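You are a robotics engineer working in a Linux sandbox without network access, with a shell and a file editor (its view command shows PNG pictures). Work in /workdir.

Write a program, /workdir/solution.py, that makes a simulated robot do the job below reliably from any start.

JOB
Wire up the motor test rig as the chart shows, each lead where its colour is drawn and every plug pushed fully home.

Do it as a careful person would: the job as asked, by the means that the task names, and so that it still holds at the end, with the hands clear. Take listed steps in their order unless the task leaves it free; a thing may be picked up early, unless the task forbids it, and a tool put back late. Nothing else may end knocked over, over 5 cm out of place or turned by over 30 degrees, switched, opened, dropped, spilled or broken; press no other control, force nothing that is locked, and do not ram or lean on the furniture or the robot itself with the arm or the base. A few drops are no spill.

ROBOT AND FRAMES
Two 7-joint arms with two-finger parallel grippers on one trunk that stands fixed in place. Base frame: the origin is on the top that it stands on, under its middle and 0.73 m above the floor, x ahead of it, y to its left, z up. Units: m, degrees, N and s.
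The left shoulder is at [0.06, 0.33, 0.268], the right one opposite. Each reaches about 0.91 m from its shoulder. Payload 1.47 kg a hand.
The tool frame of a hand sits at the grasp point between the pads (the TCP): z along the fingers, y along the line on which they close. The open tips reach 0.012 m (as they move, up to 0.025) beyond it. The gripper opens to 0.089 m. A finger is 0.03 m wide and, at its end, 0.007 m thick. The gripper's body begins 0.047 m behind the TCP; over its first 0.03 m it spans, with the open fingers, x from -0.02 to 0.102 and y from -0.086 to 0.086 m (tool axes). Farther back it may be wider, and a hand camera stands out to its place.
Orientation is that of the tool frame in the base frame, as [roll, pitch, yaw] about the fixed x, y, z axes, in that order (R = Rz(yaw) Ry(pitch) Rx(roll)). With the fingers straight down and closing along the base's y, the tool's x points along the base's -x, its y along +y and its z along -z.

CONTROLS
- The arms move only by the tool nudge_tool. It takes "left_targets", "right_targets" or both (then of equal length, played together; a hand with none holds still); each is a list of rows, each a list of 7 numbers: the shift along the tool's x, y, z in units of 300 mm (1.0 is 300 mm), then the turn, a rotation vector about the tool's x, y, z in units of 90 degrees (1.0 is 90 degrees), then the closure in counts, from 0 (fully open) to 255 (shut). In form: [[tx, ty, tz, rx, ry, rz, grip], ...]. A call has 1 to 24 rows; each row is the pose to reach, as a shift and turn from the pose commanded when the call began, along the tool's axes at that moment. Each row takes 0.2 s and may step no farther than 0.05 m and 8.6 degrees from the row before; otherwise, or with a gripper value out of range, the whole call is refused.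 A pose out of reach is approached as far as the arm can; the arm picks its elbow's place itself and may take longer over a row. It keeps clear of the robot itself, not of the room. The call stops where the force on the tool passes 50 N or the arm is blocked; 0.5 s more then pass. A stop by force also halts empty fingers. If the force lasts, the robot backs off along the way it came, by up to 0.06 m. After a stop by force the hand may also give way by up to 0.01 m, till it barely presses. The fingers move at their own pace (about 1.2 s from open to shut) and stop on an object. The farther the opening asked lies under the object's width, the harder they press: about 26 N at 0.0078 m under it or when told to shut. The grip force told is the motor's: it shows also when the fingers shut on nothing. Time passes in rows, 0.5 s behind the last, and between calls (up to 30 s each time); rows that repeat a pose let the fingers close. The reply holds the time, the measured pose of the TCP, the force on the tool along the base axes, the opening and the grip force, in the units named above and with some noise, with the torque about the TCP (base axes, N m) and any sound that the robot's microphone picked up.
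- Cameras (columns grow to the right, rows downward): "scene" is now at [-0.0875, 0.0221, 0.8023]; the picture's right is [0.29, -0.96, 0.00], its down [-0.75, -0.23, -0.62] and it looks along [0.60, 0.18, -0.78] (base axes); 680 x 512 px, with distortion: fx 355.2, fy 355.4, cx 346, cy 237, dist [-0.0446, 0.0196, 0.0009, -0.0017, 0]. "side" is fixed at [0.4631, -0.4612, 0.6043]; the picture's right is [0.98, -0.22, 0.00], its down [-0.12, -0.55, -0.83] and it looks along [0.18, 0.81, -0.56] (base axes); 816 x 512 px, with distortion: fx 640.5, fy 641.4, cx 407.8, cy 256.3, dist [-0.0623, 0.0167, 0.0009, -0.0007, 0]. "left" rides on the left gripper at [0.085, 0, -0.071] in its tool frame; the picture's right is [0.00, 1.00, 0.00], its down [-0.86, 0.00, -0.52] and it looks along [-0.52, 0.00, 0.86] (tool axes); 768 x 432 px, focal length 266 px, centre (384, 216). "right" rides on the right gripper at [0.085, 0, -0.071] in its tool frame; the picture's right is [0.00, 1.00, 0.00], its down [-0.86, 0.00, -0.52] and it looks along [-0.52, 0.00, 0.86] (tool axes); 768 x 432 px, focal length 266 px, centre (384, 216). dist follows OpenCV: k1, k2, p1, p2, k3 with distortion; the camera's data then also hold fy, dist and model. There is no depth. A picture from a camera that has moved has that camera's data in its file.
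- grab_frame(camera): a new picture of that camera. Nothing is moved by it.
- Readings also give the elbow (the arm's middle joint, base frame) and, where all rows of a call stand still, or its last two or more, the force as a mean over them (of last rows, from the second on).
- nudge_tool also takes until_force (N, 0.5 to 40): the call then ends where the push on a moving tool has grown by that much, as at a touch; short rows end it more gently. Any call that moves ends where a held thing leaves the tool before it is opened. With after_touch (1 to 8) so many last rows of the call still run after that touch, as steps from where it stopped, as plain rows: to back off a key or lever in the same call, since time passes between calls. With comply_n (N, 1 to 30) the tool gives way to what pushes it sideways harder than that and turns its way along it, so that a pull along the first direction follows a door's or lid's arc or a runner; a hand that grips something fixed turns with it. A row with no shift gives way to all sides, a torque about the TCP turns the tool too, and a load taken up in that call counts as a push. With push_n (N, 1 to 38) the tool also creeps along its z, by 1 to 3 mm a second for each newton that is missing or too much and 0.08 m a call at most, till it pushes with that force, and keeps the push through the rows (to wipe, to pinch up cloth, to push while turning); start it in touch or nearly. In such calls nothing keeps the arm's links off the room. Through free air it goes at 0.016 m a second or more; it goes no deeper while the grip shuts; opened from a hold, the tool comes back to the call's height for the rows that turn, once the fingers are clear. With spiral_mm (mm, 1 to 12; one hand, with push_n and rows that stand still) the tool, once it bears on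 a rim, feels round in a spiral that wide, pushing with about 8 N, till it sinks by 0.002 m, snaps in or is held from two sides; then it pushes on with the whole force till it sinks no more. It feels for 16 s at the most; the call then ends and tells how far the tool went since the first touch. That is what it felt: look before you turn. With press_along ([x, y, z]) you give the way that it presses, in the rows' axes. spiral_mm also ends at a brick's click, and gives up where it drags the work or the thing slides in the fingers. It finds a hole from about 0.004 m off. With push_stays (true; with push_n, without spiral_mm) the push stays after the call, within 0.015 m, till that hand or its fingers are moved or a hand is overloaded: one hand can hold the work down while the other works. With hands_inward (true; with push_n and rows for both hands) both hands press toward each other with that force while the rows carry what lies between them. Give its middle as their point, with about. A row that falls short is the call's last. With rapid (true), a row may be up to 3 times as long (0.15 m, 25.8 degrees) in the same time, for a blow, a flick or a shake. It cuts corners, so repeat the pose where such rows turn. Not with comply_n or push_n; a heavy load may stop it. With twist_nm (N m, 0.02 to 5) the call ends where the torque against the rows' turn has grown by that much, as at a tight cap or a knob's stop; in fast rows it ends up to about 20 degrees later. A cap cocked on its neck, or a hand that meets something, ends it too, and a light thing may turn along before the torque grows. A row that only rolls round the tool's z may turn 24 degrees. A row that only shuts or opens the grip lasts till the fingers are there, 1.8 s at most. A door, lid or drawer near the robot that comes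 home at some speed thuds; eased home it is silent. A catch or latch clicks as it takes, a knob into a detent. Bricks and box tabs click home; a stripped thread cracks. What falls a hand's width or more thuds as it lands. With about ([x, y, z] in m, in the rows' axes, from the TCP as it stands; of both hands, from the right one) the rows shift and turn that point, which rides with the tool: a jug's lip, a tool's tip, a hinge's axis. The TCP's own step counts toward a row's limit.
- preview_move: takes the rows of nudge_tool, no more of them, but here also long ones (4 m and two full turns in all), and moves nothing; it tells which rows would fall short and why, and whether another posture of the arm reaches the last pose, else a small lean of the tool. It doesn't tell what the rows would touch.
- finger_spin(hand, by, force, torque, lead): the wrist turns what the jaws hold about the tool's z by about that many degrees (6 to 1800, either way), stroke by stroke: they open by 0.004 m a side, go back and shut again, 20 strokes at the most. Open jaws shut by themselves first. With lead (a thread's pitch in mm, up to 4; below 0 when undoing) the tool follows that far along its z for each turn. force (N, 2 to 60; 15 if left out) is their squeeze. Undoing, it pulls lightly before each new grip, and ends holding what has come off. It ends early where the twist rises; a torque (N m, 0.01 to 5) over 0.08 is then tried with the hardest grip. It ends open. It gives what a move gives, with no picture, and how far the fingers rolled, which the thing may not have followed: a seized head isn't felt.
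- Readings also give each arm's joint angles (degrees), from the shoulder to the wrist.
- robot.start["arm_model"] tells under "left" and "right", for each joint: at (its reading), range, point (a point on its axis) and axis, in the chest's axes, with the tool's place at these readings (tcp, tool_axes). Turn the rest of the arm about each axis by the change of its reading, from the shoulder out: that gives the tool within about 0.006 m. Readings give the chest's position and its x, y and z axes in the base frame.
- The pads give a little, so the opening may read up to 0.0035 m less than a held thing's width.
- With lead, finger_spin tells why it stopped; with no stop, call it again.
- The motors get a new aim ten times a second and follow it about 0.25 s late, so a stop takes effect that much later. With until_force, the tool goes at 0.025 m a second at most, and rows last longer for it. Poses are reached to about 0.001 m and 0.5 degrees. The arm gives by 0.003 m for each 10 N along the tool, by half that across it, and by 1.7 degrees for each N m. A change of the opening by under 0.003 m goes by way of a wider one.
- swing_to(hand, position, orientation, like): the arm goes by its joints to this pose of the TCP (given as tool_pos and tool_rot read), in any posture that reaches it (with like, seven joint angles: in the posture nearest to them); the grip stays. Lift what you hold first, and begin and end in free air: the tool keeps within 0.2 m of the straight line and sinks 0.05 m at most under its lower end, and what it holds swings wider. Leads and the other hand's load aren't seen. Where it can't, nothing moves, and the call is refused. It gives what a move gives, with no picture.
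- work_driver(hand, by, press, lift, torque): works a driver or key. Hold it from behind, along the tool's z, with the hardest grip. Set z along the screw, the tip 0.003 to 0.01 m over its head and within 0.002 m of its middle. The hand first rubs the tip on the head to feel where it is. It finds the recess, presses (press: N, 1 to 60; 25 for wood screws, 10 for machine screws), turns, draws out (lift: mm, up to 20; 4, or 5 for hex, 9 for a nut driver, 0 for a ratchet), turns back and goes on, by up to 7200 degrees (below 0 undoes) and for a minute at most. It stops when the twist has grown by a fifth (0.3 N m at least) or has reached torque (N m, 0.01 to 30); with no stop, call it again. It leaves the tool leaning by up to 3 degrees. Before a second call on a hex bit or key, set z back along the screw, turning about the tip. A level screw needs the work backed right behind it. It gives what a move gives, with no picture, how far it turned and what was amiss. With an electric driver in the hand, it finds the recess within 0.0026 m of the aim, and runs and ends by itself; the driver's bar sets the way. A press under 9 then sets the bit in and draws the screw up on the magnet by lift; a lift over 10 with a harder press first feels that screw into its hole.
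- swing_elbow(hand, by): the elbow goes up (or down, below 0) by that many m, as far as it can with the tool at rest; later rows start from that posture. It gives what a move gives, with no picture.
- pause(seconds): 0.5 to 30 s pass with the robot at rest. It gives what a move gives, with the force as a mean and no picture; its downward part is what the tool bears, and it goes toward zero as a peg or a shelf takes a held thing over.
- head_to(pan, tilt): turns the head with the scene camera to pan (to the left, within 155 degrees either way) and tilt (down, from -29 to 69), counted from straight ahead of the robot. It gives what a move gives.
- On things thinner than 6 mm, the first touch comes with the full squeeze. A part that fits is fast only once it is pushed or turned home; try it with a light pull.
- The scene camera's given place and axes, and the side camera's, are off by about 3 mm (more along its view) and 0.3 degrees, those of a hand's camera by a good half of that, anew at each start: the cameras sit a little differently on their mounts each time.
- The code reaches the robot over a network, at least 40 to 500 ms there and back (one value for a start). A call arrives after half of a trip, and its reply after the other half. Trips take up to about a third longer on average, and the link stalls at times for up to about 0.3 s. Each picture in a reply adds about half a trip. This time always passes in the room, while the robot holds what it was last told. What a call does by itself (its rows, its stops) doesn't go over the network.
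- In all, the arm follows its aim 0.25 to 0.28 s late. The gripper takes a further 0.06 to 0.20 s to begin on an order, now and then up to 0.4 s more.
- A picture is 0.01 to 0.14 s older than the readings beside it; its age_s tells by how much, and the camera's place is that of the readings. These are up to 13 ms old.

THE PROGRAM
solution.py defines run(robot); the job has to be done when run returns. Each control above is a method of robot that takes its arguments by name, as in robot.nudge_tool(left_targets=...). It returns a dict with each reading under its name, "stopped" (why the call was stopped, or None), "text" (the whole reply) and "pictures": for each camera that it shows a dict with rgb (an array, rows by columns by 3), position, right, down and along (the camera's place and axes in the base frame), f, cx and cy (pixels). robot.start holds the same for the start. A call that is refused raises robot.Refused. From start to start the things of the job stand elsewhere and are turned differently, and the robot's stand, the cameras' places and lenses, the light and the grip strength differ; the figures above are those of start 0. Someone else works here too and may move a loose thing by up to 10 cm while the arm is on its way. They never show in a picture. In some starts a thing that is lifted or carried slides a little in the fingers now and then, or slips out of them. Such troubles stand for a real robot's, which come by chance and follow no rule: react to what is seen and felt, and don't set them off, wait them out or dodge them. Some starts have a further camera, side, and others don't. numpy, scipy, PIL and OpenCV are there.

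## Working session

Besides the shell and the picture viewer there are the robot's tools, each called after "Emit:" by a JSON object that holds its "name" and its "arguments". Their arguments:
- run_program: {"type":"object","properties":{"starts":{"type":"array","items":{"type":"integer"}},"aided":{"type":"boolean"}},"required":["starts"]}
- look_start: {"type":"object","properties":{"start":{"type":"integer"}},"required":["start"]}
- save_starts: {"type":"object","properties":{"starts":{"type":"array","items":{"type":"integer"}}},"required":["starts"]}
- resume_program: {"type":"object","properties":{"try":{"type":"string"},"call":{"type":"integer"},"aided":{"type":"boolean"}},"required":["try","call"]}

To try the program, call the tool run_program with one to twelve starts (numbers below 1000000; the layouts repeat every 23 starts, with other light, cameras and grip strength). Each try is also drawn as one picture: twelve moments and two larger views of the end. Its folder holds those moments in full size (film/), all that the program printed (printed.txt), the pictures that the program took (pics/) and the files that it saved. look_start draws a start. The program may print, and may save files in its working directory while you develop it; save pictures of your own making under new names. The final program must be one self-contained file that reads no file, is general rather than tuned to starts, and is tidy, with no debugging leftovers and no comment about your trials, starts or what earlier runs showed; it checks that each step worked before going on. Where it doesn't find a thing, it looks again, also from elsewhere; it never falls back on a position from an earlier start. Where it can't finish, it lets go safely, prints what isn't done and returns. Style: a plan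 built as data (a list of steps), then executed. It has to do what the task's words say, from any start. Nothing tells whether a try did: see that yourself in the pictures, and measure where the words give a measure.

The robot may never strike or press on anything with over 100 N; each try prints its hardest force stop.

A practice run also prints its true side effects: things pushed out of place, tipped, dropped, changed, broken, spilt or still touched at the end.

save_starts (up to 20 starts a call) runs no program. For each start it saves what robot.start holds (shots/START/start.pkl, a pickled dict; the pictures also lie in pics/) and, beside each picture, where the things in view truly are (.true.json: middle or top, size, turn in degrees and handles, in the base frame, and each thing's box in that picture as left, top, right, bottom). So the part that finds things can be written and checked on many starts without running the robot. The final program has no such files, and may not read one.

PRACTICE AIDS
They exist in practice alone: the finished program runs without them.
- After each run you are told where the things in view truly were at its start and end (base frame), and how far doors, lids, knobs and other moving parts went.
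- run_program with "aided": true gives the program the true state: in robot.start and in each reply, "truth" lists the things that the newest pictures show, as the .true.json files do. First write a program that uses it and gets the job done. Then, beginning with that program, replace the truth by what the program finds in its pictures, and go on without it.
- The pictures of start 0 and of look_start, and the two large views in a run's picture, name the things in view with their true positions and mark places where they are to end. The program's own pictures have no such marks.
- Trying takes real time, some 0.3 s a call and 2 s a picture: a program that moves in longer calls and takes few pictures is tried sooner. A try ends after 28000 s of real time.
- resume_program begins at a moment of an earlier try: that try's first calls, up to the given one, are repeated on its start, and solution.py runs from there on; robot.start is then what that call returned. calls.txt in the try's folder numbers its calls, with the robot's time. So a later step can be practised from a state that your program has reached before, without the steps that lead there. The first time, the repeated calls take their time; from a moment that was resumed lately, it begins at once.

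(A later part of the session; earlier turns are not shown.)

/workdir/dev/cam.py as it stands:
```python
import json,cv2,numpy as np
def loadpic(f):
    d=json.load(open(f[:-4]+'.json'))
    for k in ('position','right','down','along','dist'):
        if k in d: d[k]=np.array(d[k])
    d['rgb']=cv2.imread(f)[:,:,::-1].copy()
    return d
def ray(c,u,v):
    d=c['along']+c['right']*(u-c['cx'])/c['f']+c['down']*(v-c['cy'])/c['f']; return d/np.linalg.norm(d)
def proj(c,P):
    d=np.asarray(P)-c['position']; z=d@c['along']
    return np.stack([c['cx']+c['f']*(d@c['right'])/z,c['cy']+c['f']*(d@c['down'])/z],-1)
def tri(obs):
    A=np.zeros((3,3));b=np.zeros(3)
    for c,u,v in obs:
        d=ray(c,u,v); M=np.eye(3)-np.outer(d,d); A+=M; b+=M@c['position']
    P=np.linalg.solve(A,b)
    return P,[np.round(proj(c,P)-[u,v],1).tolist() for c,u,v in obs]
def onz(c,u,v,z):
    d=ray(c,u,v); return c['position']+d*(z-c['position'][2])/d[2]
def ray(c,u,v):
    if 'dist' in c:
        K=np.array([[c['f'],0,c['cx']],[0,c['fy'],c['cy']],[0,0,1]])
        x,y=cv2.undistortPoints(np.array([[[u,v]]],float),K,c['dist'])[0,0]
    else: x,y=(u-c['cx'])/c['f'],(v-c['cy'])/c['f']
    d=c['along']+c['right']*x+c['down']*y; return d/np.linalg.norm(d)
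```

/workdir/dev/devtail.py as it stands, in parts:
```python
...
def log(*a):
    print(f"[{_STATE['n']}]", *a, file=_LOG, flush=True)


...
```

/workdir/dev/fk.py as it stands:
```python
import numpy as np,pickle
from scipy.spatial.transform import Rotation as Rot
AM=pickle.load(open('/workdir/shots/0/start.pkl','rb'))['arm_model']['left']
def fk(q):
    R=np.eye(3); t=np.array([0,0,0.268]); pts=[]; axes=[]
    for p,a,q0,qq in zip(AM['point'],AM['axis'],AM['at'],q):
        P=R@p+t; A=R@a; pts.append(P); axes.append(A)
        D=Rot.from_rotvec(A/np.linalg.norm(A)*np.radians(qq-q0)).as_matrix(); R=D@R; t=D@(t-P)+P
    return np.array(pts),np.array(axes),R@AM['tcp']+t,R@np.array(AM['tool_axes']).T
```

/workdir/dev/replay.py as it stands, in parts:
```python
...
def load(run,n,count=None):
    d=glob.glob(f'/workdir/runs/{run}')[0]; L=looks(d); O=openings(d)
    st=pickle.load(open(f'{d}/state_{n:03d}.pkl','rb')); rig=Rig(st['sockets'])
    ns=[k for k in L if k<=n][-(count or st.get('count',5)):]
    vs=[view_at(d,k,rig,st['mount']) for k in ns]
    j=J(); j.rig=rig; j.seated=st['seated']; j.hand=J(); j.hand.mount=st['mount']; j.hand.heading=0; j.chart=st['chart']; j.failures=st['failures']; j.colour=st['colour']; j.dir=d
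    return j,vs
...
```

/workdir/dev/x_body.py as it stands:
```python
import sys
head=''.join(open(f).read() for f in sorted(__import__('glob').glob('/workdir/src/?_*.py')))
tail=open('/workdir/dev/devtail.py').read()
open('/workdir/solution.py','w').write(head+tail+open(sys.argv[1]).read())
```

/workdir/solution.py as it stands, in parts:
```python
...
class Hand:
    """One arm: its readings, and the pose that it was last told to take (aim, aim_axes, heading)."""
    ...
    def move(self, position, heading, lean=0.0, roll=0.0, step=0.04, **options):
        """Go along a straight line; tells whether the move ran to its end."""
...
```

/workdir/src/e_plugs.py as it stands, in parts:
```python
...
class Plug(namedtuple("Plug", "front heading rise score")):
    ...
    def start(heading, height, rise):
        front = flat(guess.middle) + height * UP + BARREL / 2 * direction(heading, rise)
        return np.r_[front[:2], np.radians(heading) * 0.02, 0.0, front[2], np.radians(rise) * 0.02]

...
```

View /workdir/view/a.jpg

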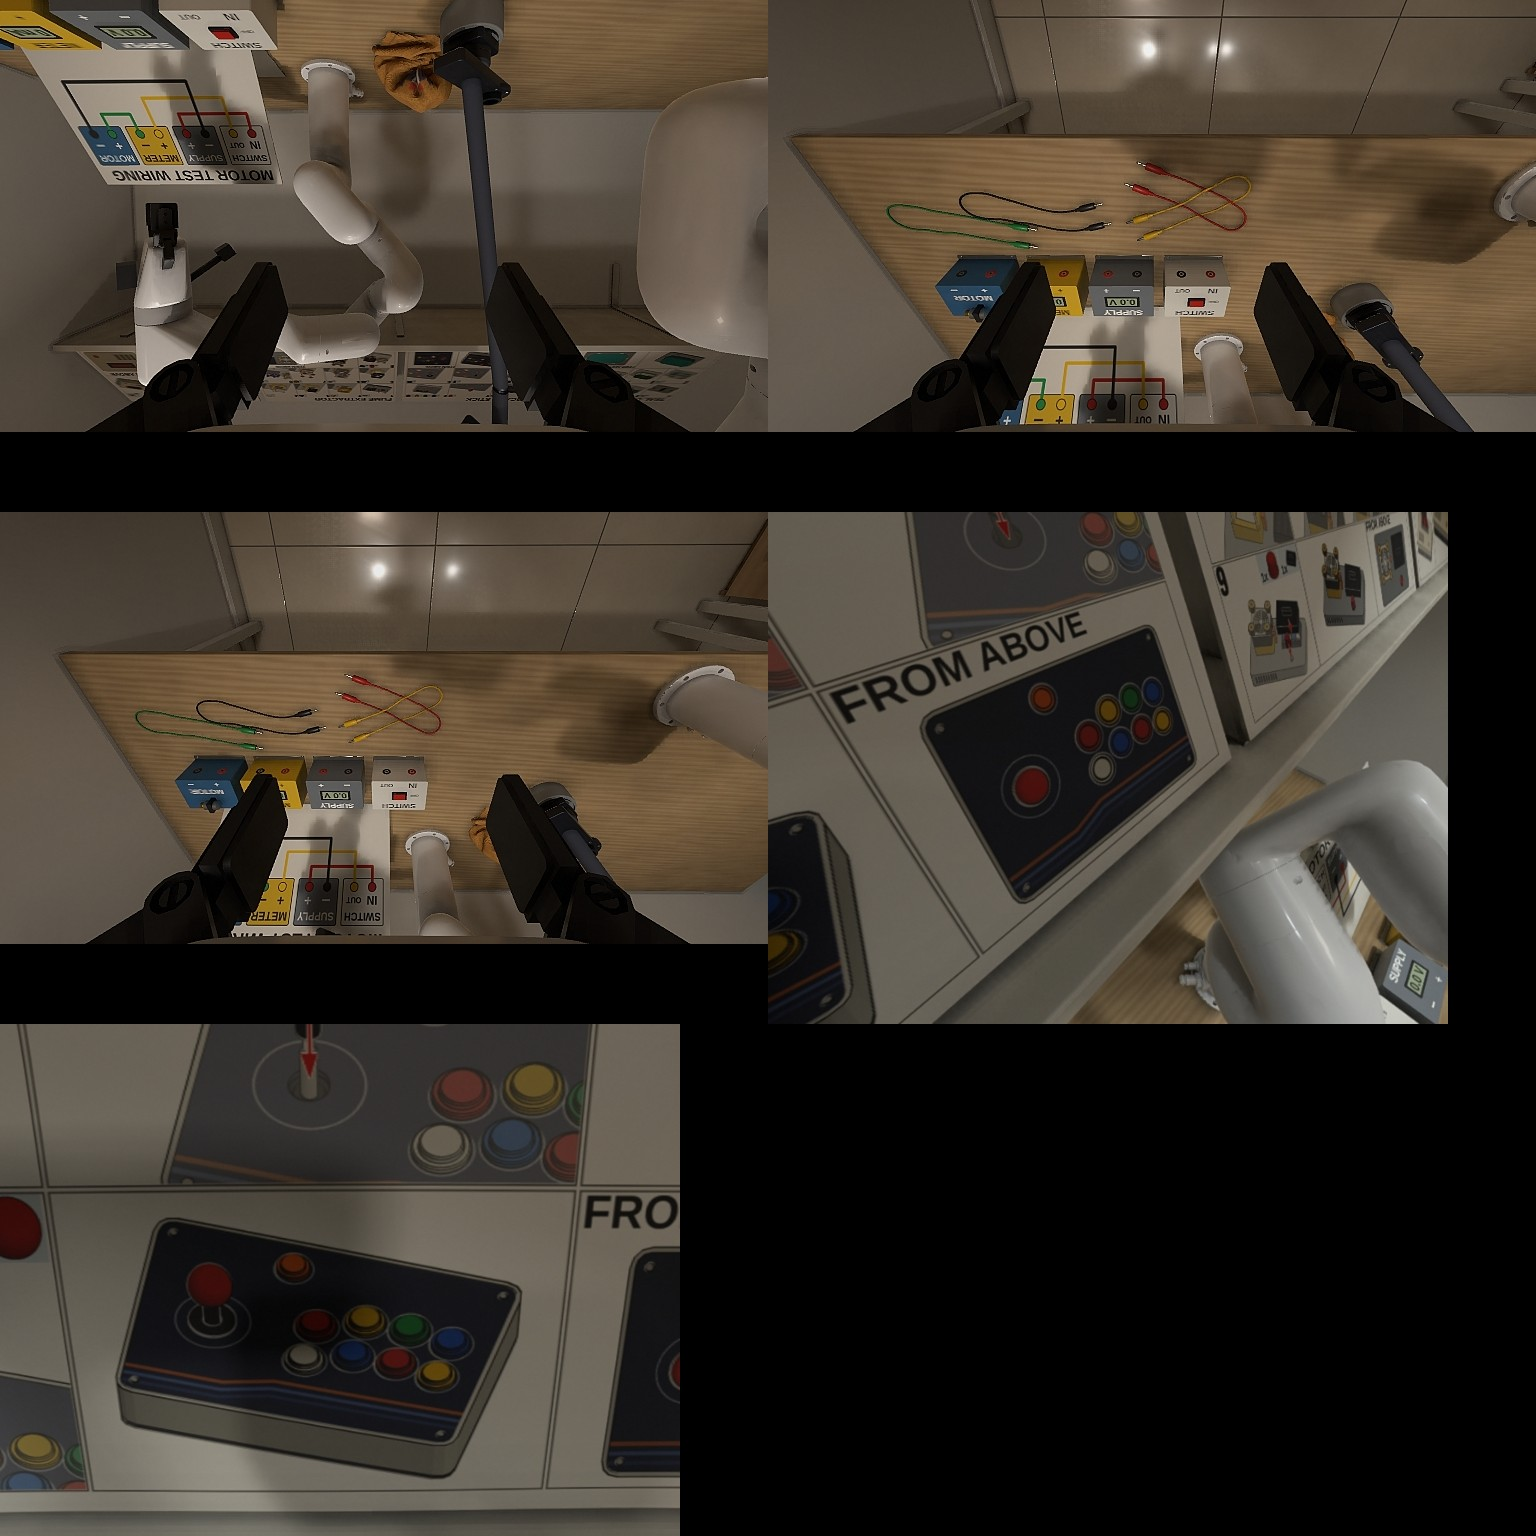

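```bash
cd /workdir && python3 - <<'E'
import sys; sys.path.insert(0,'dev')
from cam import *
from fk import *
np.set_printoptions(suppress=True,precision=3,linewidth=200)
M=np.array([[1,1,0],[1,-1,0],[0,0,2**.5]])/2**.5
a=loadpic('runs/032_start0/pics/006_right.png'); b=loadpic('runs/032_start0/pics/023_scene.png')
def line(c,u,v): return (M@c['position'])[1:],(M@ray(c,u,v))[1:]
def meet(l1,l2):
    t=np.linalg.solve(np.c_[l1[1],-l2[1]],l2[0]-l1[0]); return l1[0]+t[0]*l1[1]
for pb in ((307,508),(560,222),(677,100)): print('front lower edge n,z',meet(line(a,430,345),line(b,*pb)))
w=M@onz(a,400,110,0); print('wall foot',w)
def onn(c,u,v,n):
    p,d=M@c['position'],M@ray(c,u,v); return p+d*(n-p[1])/d[1]
print('rear edge',onn(a,560,305,w[1]),'bracket foot',onn(a,615,263,w[1]),onn(a,131,262,w[1]),'mid bracket tip',onn(a,400,337,-0.24), 'ends',onn(a,50,347,-0.2))
im=cv2.imread('runs/032_start0/pics/006_right.png'); cv2.imwrite('view/a.png',cv2.resize((im[150:400,30:680][::-1,::-1]*2.0).clip(0,255).astype(np.uint8),None,fx=2.2,fy=2.2,interpolation=cv2.INTER_CUBIC))
for q in ([-28,-30,12,129,5,80,150],[-31,-38,8,130,5,88,156],[-48.3,-34.5,29.0,113.7,17.0,96.3,139.5],[14,-8,-7,120,0,70,0],[-94,-37,16,123,10,92,99],[59,-48,-48,114,-34,100,-165],[80,-65,-41,124,-39,109,-135]):
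    P,A,t,R=fk(q); C=P[4]+A[4]*0.3425
    print(q[:4],'E',M@P[3],'C',M@C,'W',M@P[4],'W2',M@(P[6]+0.097*A[6]))
E
```

```text
front lower edge n,z [-0.205  0.672]
front lower edge n,z [-0.204  0.672]
front lower edge n,z [-0.193  0.665]
wall foot [ 0.088 -0.448  0.   ]
rear edge [-0.467 -0.448  0.665] bracket foot [-0.651 -0.448  0.518] [ 1.013 -0.448  0.511] mid bracket tip [ 0.1   -0.24   0.669] ends [ 0.99  -0.2    0.672]
[-28, -30, 12, 129] E [ 0.175 -0.21   0.547] C [ 0.183 -0.197  0.624] W [ 0.485 -0.047  0.567] W2 [ 0.553 -0.013  0.568]
[-31, -38, 8, 130] E [ 0.139 -0.218  0.531] C [ 0.139 -0.21   0.608] W [ 0.461 -0.093  0.595] W2 [ 0.532 -0.066  0.594]
[-48.3, -34.5, 29.0, 113.7] E [ 0.149 -0.158  0.535] C [ 0.132 -0.142  0.609] W [ 0.445 -0.008  0.651] W2 [0.514 0.022 0.652]
[14, -8, -7, 120] E [ 0.287 -0.185  0.565] C [ 0.306 -0.163  0.637] W [0.499 0.089 0.509] W2 [0.546 0.149 0.506]
[-94, -37, 16, 123] E [ 0.197 -0.079  0.532] C [ 0.202 -0.066  0.609] W [ 0.48  -0.265  0.626] W2 [ 0.542 -0.309  0.627]
[59, -48, -48, 114] E [ 0.361 -0.37   0.49 ] C [ 0.393 -0.402  0.553] W [ 0.559 -0.109  0.616] W2 [ 0.597 -0.043  0.616]
[80, -65, -41, 124] E [ 0.447 -0.375  0.428] C [ 0.496 -0.395  0.485] W [ 0.497 -0.072  0.598] W2 [0.497 0.004 0.598]
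```

View /workdir/view/a.png

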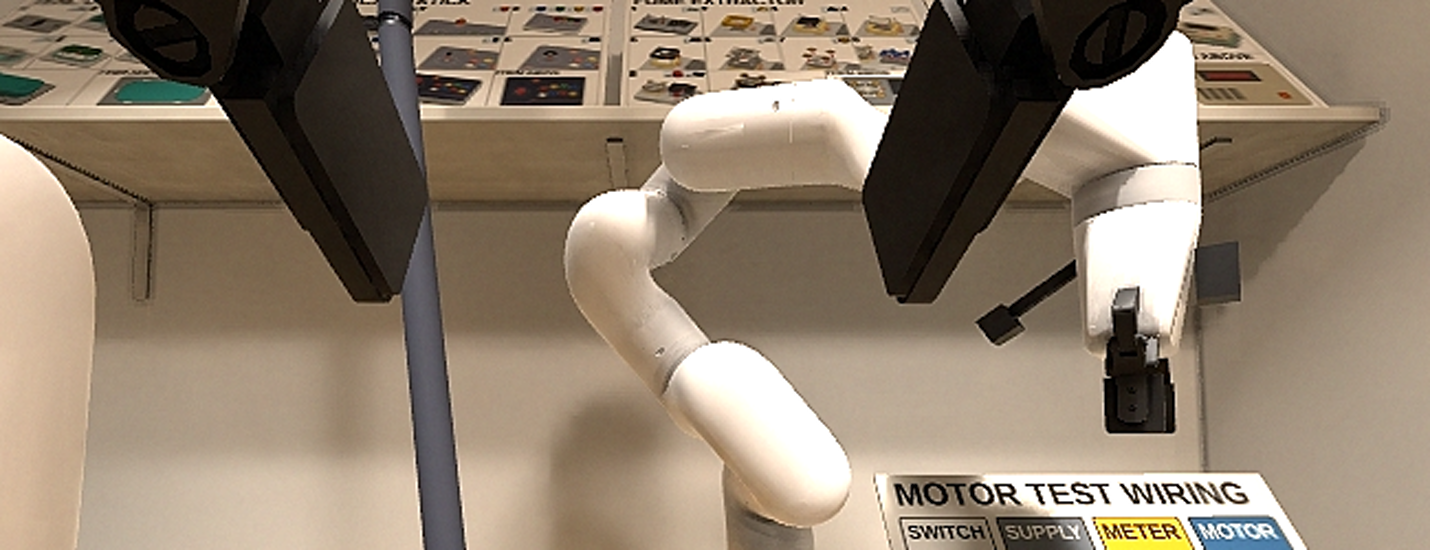

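```bash
cd /workdir && python3 - <<'E'
import sys,glob,re,json,pickle; sys.path.insert(0,'dev')
from fk import *
np.set_printoptions(suppress=True,precision=3,linewidth=200)
M=np.array([[1,1,0],[1,-1,0],[0,0,2**.5]])/2**.5
rows=[]
for f in glob.glob('runs/0[123]*/log.txt'):
    if f.split('/')[1][:3] not in ('017','020','023','030') or 'start58' in f: continue
    for l in open(f):
        m=re.match(r'\s+\.(\d+) t\S+ unz \[(.*?)\] h(\S+) J \[(.*?)\]',l)
        if m and int(m[1])>1:
            q=[float(x) for x in m[4].split()]
            if q[1]>15: continue
            P,A,t,R=fk(q+[0,70,0]); C=M@(P[4]+A[4]*0.3425)
            d=np.hypot(max(C[1]+0.204,0),max(0.67-C[2],0))-0.046
            rows.append((round(d*1000),f[5:16],int(m[1]),q,tuple((np.array([float(x) for x in m[2].split()])/20).round()*20)))
rows.sort(); seen=set()
for r in rows:
    if r[4] not in seen and len(seen)<14: seen.add(r[4]); print(r[:4],[int(x) for x in r[4]])
ch=[]
for f in glob.glob('shots/*/pics/000_scene.true.json'):
    t=json.load(open(f)); t=t['things'] if isinstance(t,dict) else t
    for x in t:
        if 'chart' in x['name']: ch.append(x)
print(ch[0]); 
pts=[]
for x in ch:
    c=np.array(x.get('centre',x.get('middle'))); a=np.radians(x['yaw'] if 'yaw' in x else x['turn']); sx,sy,sz=x['size']
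    ax,ay=np.array([np.cos(a),np.sin(a),0]),np.array([-np.sin(a),np.cos(a),0])
    pts.append([M@(c+i*sx/2*ax+j*sy/2*ay) for i in (-1,1) for j in (-1,1)])
pts=np.array(pts); print(pts.min(0),pts.max(0))
for f in sorted(glob.glob('shots/*/start.pkl')): print(np.round(pickle.load(open(f,'rb'))['right_joint angles']).astype(int)[[0,1,2,6]],end='')
E
```

```text
(-13, '030_start62', 4, [30.0, -20.0, -10.0, 120.0]) [140, 460, 320]
(-12, '030_start62', 7, [3.0, -20.0, 2.0, 126.0]) [540, 100, 300]
(1, '030_start62', 2, [-28.0, -30.0, 12.0, 129.0]) [560, -20, 320]
(1, '030_start62', 5, [-28.0, -30.0, 12.0, 129.0]) [540, -20, 320]
(7, '030_start62', 8, [14.0, -8.0, -7.0, 120.0]) [560, 180, 280]
(9, '020_start28', 368, [23.0, -21.0, 11.0, 153.0]) [340, 140, 140]
(12, '017_start26', 318, [21.0, -17.0, 5.0, 149.0]) [380, 140, 140]
(13, '030_start63', 429, [15.0, -18.0, 10.0, 150.0]) [400, 140, 140]
(14, '020_start25', 2, [-36.0, -15.0, 28.0, 117.0]) [580, 80, 300]
(15, '020_start40', 6, [-14.0, -14.0, 26.0, 126.0]) [480, 180, 260]
(15, '030_start65', 2, [-37.0, -16.0, 29.0, 117.0]) [580, 80, 320]
(16, '020_start25', 3, [-22.0, -8.0, 24.0, 113.0]) [560, 140, 300]
(16, '020_start27', 72, [4.0, -24.0, 8.0, 161.0]) [460, 120, 140]
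(16, '030_start62', 3, [-31.0, -38.0, 9.0, 130.0]) [520, -60, 360]
{'name': 'wiring chart', 'centre': [0.314, 0.489, 0.133], 'size': [0.42, 0.183, 0.265], 'yaw': 37.0, 'tilt': 0, 'foot_top_z': [0.0, 0.265], 'box': [181, 199, 282, 338]}
[[ 0.347 -0.092  0.133]
 [ 0.359 -0.271  0.133]
 [ 0.763 -0.115  0.133]
 [ 0.779 -0.291  0.133]] [[ 0.466  0.003  0.133]
 [ 0.472 -0.175  0.133]
 [ 0.886  0.002  0.133]
 [ 0.892 -0.176  0.133]]
[  29   10   13 -138][  27    8   13 -140][  15   22   24 -140][  41    2    6 -133][  33   11    8 -138][  43    4    6 -131][  24    8   16 -140][  42    3    6 -132][  27    8   13 -139][  37   13    6 -137][  42    2    4 -133][  45    4    4 -131][  29   10   13 -138][  50   -6    4 -126][  45    6    5 -130][  34   12    9 -137][  35   11    8 -138][  44    4    5 -130][  43    3    5 -132][  38   15    6 -135][  32   12   11 -138][  44    4    5 -131][  42    3    6 -132][  15   21   26 -139][  33   12    9 -137][  41    1    5 -133][  41    0    5 -134][  32    6    6 -142][  29    9   12 -139][  45    4    4 -131][  46    6    4 -130][  28    9   12 -139][  28    9   12 -140][  10    3   39 -130][  26    6   12 -141][  42    2    6 -132][  20   12   19 -140][  42    3    6 -131][  33   12    9 -137][  43    4    6 -131][  44    4    5 -131][  30    7    9 -141][  30    7    9 -141]
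```

```bash
cd /workdir && python3 - <<'E'
import sys; sys.path.insert(0,'dev')
from fk import *
np.set_printoptions(suppress=True,precision=3,linewidth=200)
M=np.array([[1,1,0],[1,-1,0],[0,0,2**.5]])/2**.5
for q in ([3,-20,2,126],[-28,-30,12,129],[-20,-24,12,126],[-36,-15,28,117],[23,-21,11,153]):
    P,A,t,R=fk(q+[0,70,0]); C=P[4]+A[4]*0.3425
    print(q[:4],'E',M@P[3],'C',M@C,'W',M@P[4],'left',M@A[3])
E
sed -n 1,45p runs/005_start0/printed.txt | grep -E "left_tool_pos|left_joint|lean|stopped" | cut -c1-200; ls runs/030_start62/film; head -8 runs/030_start62/calls.txt; python3 - <<'E'
import cv2,numpy as np
im=cv2.imread('/workdir/runs/032_start0/pics/023_scene.png')[200:,380:]; b=cv2.imread('/workdir/shots/1009/pics/000_side.png')[:400,:400]; c=cv2.imread('/workdir/shots/1009/pics/000_side.png')[112:512,416:816]
cv2.imwrite('/workdir/view/a.png',np.hstack([cv2.resize(im,(400,400)),b,c]))
E
```

```text
[3, -20, 2, 126] E [ 0.24  -0.228  0.561] C [ 0.253 -0.211  0.636] W [0.466 0.04  0.541] left [ 0.765 -0.644  0.012]
[-28, -30, 12, 129] E [ 0.175 -0.21   0.547] C [ 0.183 -0.197  0.624] W [ 0.485 -0.047  0.567] left [ 0.458 -0.883  0.104]
[-20, -24, 12, 126] E [ 0.206 -0.212  0.557] C [ 0.215 -0.197  0.632] W [ 0.49  -0.005  0.558] left [ 0.586 -0.806  0.085]
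[-36, -15, 28, 117] E [ 0.241 -0.171  0.563] C [ 0.251 -0.153  0.638] W [0.525 0.035 0.557] left [ 0.586 -0.801  0.122]
[23, -21, 11, 153] E [ 0.245 -0.24   0.56 ] C [ 0.252 -0.188  0.617] W [0.319 0.057 0.387] left [ 0.977 -0.203  0.068]
left_tool_pos: [0.3841, 0.3453, 0.4057]
left_joint angles: [-48.3, -34.5, 29.0, 113.7, 17.0, 96.3, 139.5]
the left forearm leant on something, up to 22 N
stopped (left hand): the arm was blocked (forearm on something outside); the commanded pose is now the measured one
left go [0.62 0.25 0.01] -> [0.6208 0.251  0.0256] [-179.9, 1.3, 161.3] J [8.3, 33.5, -0.4, 106.5, 0.9, 38.8, 168.5] F [0.0, -0.3, 0.7] op 0.0255 stopped in row 15 (left hand): the force on the tool c
left go [0.62 0.25 0.01] -> [0.6199 0.2506 0.0256] [-179.9, 1.3, 161.3] J [8.8, 33.4, -0.9, 106.7, 1.4, 38.7, 168.3] F [-0.4, 0.8, 0.1] op 0.0114 stopped in row 15 (left hand): the force on the tool c
left_tool_pos: [0.5503, 0.2212, 0.1]
00_0s.png
01_43s.png
02_82s.png
03_107s.png
04_153s.png
05_220s.png
06_310s.png
07_429s.png
08_591s.png
09_691s.png
10_811s.png
11_902s.png
1 2.4 s nudge_tool
2 4.6 s nudge_tool
3 6.1 s nudge_tool
4 7.4 s nudge_tool
5 9.6 s nudge_tool
6 11.1 s nudge_tool
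7 16.2 s nudge_tool
8 19.1 s nudge_tool
```

```bash
cd /workdir && grep -n "0\.3[0-9]*, *0\.3\|go(" runs/005_start0/solution.py | head -8; cat > /tmp/body.py <<'E'

def run(robot):
    h = Hand(robot, "left")
    goal = np.array([0.47, 0.36, 0.31]) if h.joints[2] < 15 else np.array([0.40, 0.34, 0.52])
    p0 = h.aim.copy()
    for k in range(1, 31):
        h.move(p0 + (goal - p0) * k / 30, 360 - k)
        t = [x for x in h.reading["text"].split("\n") if "leant" in x or "blocked" in x]
        if t or k % 5 == 0: print(k, h.position, h.joints, t)
        if t:
            robot.head_to(pan=70, tilt=45); robot.grab_frame(camera="scene"); robot.grab_frame(camera="side")
            break
    h.move(p0, 360)
E
python3 dev/x_body.py /tmp/body.py
```

```text
18:    def go(s,p,R=None,step=0.04,astep=7.5,**kw):
38:    Rr.go([0.40,-0.25,0.36])
39:    L.go(L.p+[0,0,0.40-L.p[2]])
43:        L.go([0.62,0.25,0.05]); L.setgrip(g)
44:        L.go([0.62,0.25,0.01],step=0.002,until_force=3); 
45:        L.go([0.62,0.25,0.05])
50:    L.go(p+[0,0,0.08],toolR(h)); shot()
51:    L.go(p+[0,0,0.04],toolR(h)); shot()
```

Emit:
{"name": "run_program", "arguments": {"starts": [62,0]}}

```text
start 62: the program ran to its end; ended at 20 s after 16 calls; force stops 0; side effects: none; picture: runs/033_start62/film.png
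truly, at the start (base frame, m): red test lead middle [0.563, 0.101, 0.002]; red test plug middle [0.633, 0.194, 0.006], turned -86.0 degrees; red test plug middle [0.595, 0.213, 0.006], turned -142.0 degrees; yellow test lead middle [0.498, 0.169, 0.002]; yellow test plug middle [0.573, 0.257, 0.006], turned -103.0 degrees; yellow test plug middle [0.536, 0.278, 0.006], turned -134.0 degrees; green test lead middle [0.708, 0.486, 0.003]; green test plug middle [0.642, 0.37, 0.006], turned 54.0 degrees; green test plug middle [0.608, 0.395, 0.006], turned 55.0 degrees; black test lead middle [0.77, 0.395, 0.002]; black test plug middle [0.719, 0.269, 0.006], turned 71.0 degrees; black test plug middle [0.683, 0.291, 0.006], turned 58.0 degrees; wiring chart middle [0.301, 0.512, 0.133], turned 43.0 degrees
truly, at the end (base frame, m): red test lead middle [0.563, 0.101, 0.002]; red test plug middle [0.633, 0.194, 0.006], turned -86.0 degrees; red test plug middle [0.595, 0.213, 0.006], turned -142.0 degrees; yellow test lead middle [0.498, 0.169, 0.002]; yellow test plug middle [0.573, 0.257, 0.006], turned -103.0 degrees; yellow test plug middle [0.536, 0.278, 0.006], turned -134.0 degrees; green test lead middle [0.708, 0.486, 0.003]; green test plug middle [0.642, 0.37, 0.006], turned 54.0 degrees; green test plug middle [0.608, 0.395, 0.006], turned 55.0 degrees; black test lead middle [0.77, 0.395, 0.002]; black test plug middle [0.719, 0.269, 0.006], turned 71.0 degrees; black test plug middle [0.683, 0.291, 0.006], turned 58.0 degrees; wiring chart middle [0.301, 0.512, 0.133], turned 43.0 degrees
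5 [0.353  0.4097 0.3441] [-29.5, -34.7, 10.0, 128.4, 5.7, 85.9, 153.5] []
10 [0.3772 0.3992 0.337 ] [-27.9, -30.8, 11.6, 126.8, 6.0, 83.4, 151.3] []
12 [0.3833 0.3973 0.3343] [-27.6, -29.8, 11.9, 126.5, 5.9, 82.7, 150.4] ['the left forearm leant on something, up to 46 N', 'stopped in row 2 (left hand): the arm was blocked (forearm on something outside); the commanded pose is now the measured one']

start 0: the program ran to its end; ended at 19 s after 19 calls; force stops 0; side effects: none; picture: runs/033_start0/film.png
truly, at the start (base frame, m): red test lead middle [0.423, 0.081, 0.005]; red test plug middle [0.536, 0.098, 0.006], turned 176.0 degrees; red test plug middle [0.525, 0.139, 0.006], turned -154.0 degrees; yellow test lead middle [0.427, 0.08, 0.004]; yellow test plug middle [0.483, 0.181, 0.006], turned 73.0 degrees; yellow test plug middle [0.444, 0.195, 0.006], turned -176.0 degrees; green test lead middle [0.719, 0.436, 0.002]; green test plug middle [0.619, 0.345, 0.006], turned 50.0 degrees; green test plug middle [0.596, 0.38, 0.006], turned 33.0 degrees; black test lead middle [0.638, 0.324, 0.002]; black test plug middle [0.561, 0.225, 0.006], turned 84.0 degrees; black test plug middle [0.524, 0.245, 0.006], turned 44.0 degrees; wiring chart middle [0.337, 0.504, 0.133], turned 46.0 degrees
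truly, at the end (base frame, m): red test lead middle [0.423, 0.081, 0.005]; red test plug middle [0.536, 0.098, 0.006], turned 176.0 degrees; red test plug middle [0.525, 0.139, 0.006], turned -154.0 degrees; yellow test lead middle [0.427, 0.08, 0.004]; yellow test plug middle [0.483, 0.181, 0.006], turned 73.0 degrees; yellow test plug middle [0.444, 0.195, 0.006], turned -176.0 degrees; green test lead middle [0.719, 0.436, 0.002]; green test plug middle [0.619, 0.345, 0.006], turned 50.0 degrees; green test plug middle [0.596, 0.38, 0.006], turned 33.0 degrees; black test lead middle [0.638, 0.324, 0.002]; black test plug middle [0.561, 0.225, 0.006], turned 84.0 degrees; black test plug middle [0.524, 0.245, 0.006], turned 44.0 degrees; wiring chart middle [0.337, 0.504, 0.133], turned 46.0 degrees
5 [0.3786 0.348  0.3547] [-51.5, -38.7, 32.4, 123.3, 19.6, 90.8, 150.1] []
10 [0.3831 0.3464 0.3881] [-50.8, -36.0, 31.3, 116.6, 17.9, 94.9, 147.1] []
15 [0.3872 0.3438 0.4203] [-50.1, -32.7, 30.6, 109.4, 16.3, 99.1, 143.9] ['the left forearm leant on something, up to 5 N']
```

```bash
cd /workdir && ls && wc -l src/* && cat src/a_head.py src/b_motion.py
```

```text
backup
dev
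pics
runs
shots
solution.py
src
start0
view
   88 src/a_head.py
  140 src/b_motion.py
  113 src/c_view.py
  194 src/d_rig.py
  262 src/e_plugs.py
  129 src/f_holds.py
  311 src/g_job.py
 1237 total
"""Wire up the motor test rig as its chart shows.

The left hand does the work with its own camera: it finds the boxes and their
sockets, reads the chart, and then takes each plug from the table and pushes it
into its socket until it snaps home.  Lengths are in metres, angles in degrees.
"""
from collections import Counter, namedtuple
from contextlib import suppress
from functools import cached_property, partial
from itertools import combinations, product

import cv2
import numpy as np
from scipy import ndimage, optimize
from scipy.spatial.transform import Rotation

COLOURS = ("red", "yellow", "green", "black")
# In what proportion ink of these colours takes red, green and blue out of white.
INKS = np.array([[0.12, 0.67, 0.73], [0.02, 0.12, 0.99], [0.77, 0.27, 0.58], [0.58, 0.58, 0.58]])
UP = np.array([0.0, 0.0, 1.0])

# A plug's parts, and the cable between two plugs.
PIN, BARREL, CONE, RADIUS = 0.016, 0.026, 0.010, 0.0055
CABLE, CABLE_THICKNESS = 0.40, 0.0036
# A box with its two sockets; the sockets' true places are measured.
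BOX_WIDTH, BOX_DEPTH, BOX_TOP = 0.120, 0.080, 0.072
SOCKET_HEIGHT, SOCKET_GAP, RING = 0.042, 0.054, 0.0085
# The hand, in its tool frame: how far the nearly shut fingers reach, and its camera.
FINGERTIP, FINGER_HALF_WIDTH = 0.0253, 0.016
HAND_BODY, WRIST = (np.array([-0.02, -0.064, -0.077]), np.array([0.102, 0.064, -0.047])), 0.27
CAMERA_PLACE = np.array([0.085, 0.0, -0.071])
CAMERA_AXES = np.array([[0.0, 1.0, 0.0], [-0.856, 0.0, -0.517], [-0.517, 0.0, 0.856]])
# The left shoulder, and how far the wrist may reach down to the table with the upper arm clear of the chart.
SHOULDER, REACH = np.array([0.06, 0.33, 0.268]), 0.68
# How far the arm gives for each newton.
GIVE = 0.0005
# Closures in counts, and how far the fingers open to take a barrel and a cable.
OPEN, SHUT, BARREL_GAP, CABLE_GAP = 0, 255, 0.018, 0.012
# Heights of the tool's point: clear of the seated plugs, and clear of all on the boxes.
CARRY_HEIGHT, CRUISE_HEIGHT = 0.087, 0.145


class Trouble(Exception):
    """A step did not work out."""


def unit(vector):
    return vector / np.linalg.norm(vector, axis=-1, keepdims=True)


def direction(heading, rise=0.0):
    """Unit vector with that heading about the vertical, rising by that angle."""
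    a, b = np.broadcast_arrays(np.radians(heading), np.radians(rise))
    return np.stack([np.cos(a) * np.cos(b), np.sin(a) * np.cos(b), np.sin(b)], -1)


def heading_of(vector):
    return np.degrees(np.arctan2(vector[..., 1], vector[..., 0]))


def wrapped(angle):
    return (angle + 180.0) % 360.0 - 180.0


def ramp(value, low, high):
    return np.clip((value - low) / (high - low), 0.0, 1.0)


def flat(points):
    return points * np.array([1.0, 1.0, 0.0])


def corners(low, high):
    return np.array(list(product(*zip(low, high))))


def finger_blocks(opening):
    """The fingers as blocks (low corner, high corner) in the tool frame."""
    back = 0.055 - np.sqrt(0.055 ** 2 - (opening / 2 - 0.009) ** 2)
    blocks = []
    for thick, top, bottom in ((0.007, 0.010, FINGERTIP), (0.013, -0.016, 0.010), (0.024, -0.030, -0.016),
                               (0.040, -0.037, -0.030), (0.055, -0.047, -0.037)):
        for inner, outer in ((opening / 2, opening / 2 + thick), (-opening / 2 - thick, -opening / 2)):
            blocks.append((np.array([-FINGER_HALF_WIDTH, inner, top - back]),
                           np.array([FINGER_HALF_WIDTH, outer, bottom - back])))
    return blocks


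# ---------------------------------------------------------------- moving a hand

POINTING_DOWN = Rotation.from_euler("y", 180, degrees=True)


def tool_axes(heading, lean=0.0, roll=0.0):
    """Axes of a hand that points down, its camera looking along heading.

    lean tips the view up, and roll tips the hand over to its right.
    """
    return Rotation.from_euler("ZYX", [heading, -lean, roll], degrees=True) * POINTING_DOWN


def wrist_heading(position, heading):
    """A heading as the left wrist gets to it: it can't turn past the way the arm itself points."""
    limit = heading_of(position - SHOULDER)
    return limit + (heading - limit) % 360.0


def wrist_room(position, heading):
    """How far a heading, counted as the wrist does, lies from the wrist's stops."""
    return 180.0 - abs(heading - heading_of(position - SHOULDER) - 180.0)


def stretch(points):
    """How far the left arm has to reach out for these points."""
    return np.linalg.norm(flat(points - SHOULDER), axis=-1)


def within_reach(point, height):
    """The place at that height over a point, drawn in to within the arm's reach."""
    return flat(SHOULDER + (point - SHOULDER) * min(1.0, (REACH - 0.01) / stretch(point))) + height * UP


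class Hand:
    """One arm: its readings, and the pose that it was last told to take (aim, aim_axes, heading)."""

    def __init__(self, robot, side):
        self.robot, self.side = robot, side
        self.grip, self.snapped, self.mount, self.heading = OPEN, False, np.zeros(6), 360.0
        self.aim, self.aim_axes = np.zeros(3), Rotation.identity()
        self.note(robot.start, 1.0)

    def note(self, reading, trust=0.0):
        """Take in a reply; trust is the share by which the aim is drawn to the measured pose."""
        self.reading = reading  #DEV
        self.position = np.array(reading[f"{self.side}_tool_pos"], float)
        self.axes = Rotation.from_euler("xyz", reading[f"{self.side}_tool_rot"], degrees=True)
        self.opening, self.joints = reading[f"{self.side}_opening"], reading[f"{self.side}_joint angles"]
        self.force = np.array(reading[f"{self.side}_wrist_force"], float)
        self.stopped = reading.get("stopped")
        self.snapped = self.grip == SHUT and (self.snapped or "snap" in reading.get("text", ""))
        if self.stopped or np.linalg.norm(self.position - self.aim) > 0.01 + 2 * GIVE * np.linalg.norm(self.force):
            trust = 1.0
        bent = GIVE * self.force * (trust == 1.0)
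        self.aim = self.aim + trust * (self.position - bent - self.aim)
        self.aim_axes = self.aim_axes * (self.aim_axes.inv() * self.axes) ** trust
        heading, droop, self.roll = (self.aim_axes * POINTING_DOWN).as_euler("ZYX", degrees=True)
        self.heading, self.lean = self.heading + wrapped(heading - self.heading), -droop

    def nudge(self, poses, trust=0.0, **options):
        """Play a list of (position, axes)."""
        to_tool = self.aim_axes.inv()
        rows = [[*to_tool.apply(position - self.aim) / 0.3, *(to_tool * axes).as_rotvec(True) / 90.0, self.grip]
                for position, axes in poses]
        reading = self.robot.nudge_tool(**{f"{self.side}_targets": np.array(rows).tolist()}, **options)
        self.aim, self.aim_axes = poses[-1]
        self.note(reading, trust)
        trace(self, rows, options)  #DEV

    def move(self, position, heading, lean=0.0, roll=0.0, step=0.04, **options):
        """Go along a straight line; tells whether the move ran to its end."""
        for _ in range(6):
            angles = np.array([self.heading, self.lean, self.roll])
            shift, turn = position - self.aim, [heading, lean, roll] - angles
            count = int(max(np.linalg.norm(shift) / step, abs(turn).sum() / 8.4)) + 1
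            poses = [(self.aim + share * shift, tool_axes(*(angles + share * turn)))
                     for share in np.arange(1, min(count, 20) + 1) / count]
            self.nudge(poses + poses[-1:], 0.3, **options)
            if self.stopped or count <= 20:
                return not self.stopped
        return False

    def reach(self, position, heading, lean=0.0, roll=0.0, within=0.008, **options):
        """Move through free air and make sure of getting there; an arm that is blocked goes back."""
        start = self.aim, self.heading, self.lean, self.roll
        for _ in range(5):
            if not self.move(position, heading, lean, roll, **options):
                trouble = Trouble(f"the {self.side} hand didn't get through ({self.stopped})")
                if "blocked" in str(self.stopped):
                    self.move(*start, **options)
                raise trouble
            askew = (self.axes.inv() * tool_axes(heading, lean, roll)).magnitude()
            miss = max(np.linalg.norm(position - self.position), 0.04 * askew)
            if miss < within:
                return
        if miss > within + 0.002:
            raise Trouble(f"the {self.side} hand can't reach its place")

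    def shift(self, vector, step=0.01, **options):
        """Shift the aim, also while touching something; tells whether that ran to its end."""
        count = int(np.linalg.norm(vector) / step) + 1
        self.nudge([(self.aim + k / count * vector, self.aim_axes) for k in range(1, count + 1)], **options)
        return not self.stopped

    def feel_for_hole(self):
        """Rub a held plug's pin round in a spiral until it sinks in."""
        axes = self.aim_axes
        self.nudge([(self.aim, axes)] * 12, 1.0, push_n=9, press_along=[-1, 0, 0], spiral_mm=7)
        self.aim_axes = axes

    def push_plug(self, force):
        """Push a held plug on in short strokes until it bears with that force, giving way sideways."""
        ahead = direction(self.heading)
        for _ in range(12):
            if -self.force @ ahead > force:
                return
            self.shift(0.003 * ahead - 0.0006 * UP + 0.6 * GIVE * (self.force - (self.force @ ahead) * ahead))

    def set_grip(self, grip):
        if grip != self.grip:
            self.grip = grip
            self.nudge([(self.aim, self.aim_axes)])

    def open_to(self, gap):
        self.set_grip(int(np.interp(gap, [0.012, 0.0186, 0.0259, 0.054], [222, 200, 180, 100])))

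    def mind_elbow(self):
        """Bring the elbow back up over the arm, which keeps the shoulder off the chart."""
        if abs(self.joints[2]) > 25:
            with suppress(self.robot.Refused):
                self.note(self.robot.swing_elbow(hand=self.side, by=0.2))
                trace(self, [], "elbow")  #DEV

    def look(self):
        reply = self.robot.grab_frame(camera=self.side)
        trace_look(self, reply)  #DEV
        return View(reply["pictures"][self.side], self.opening, self.mount)
```

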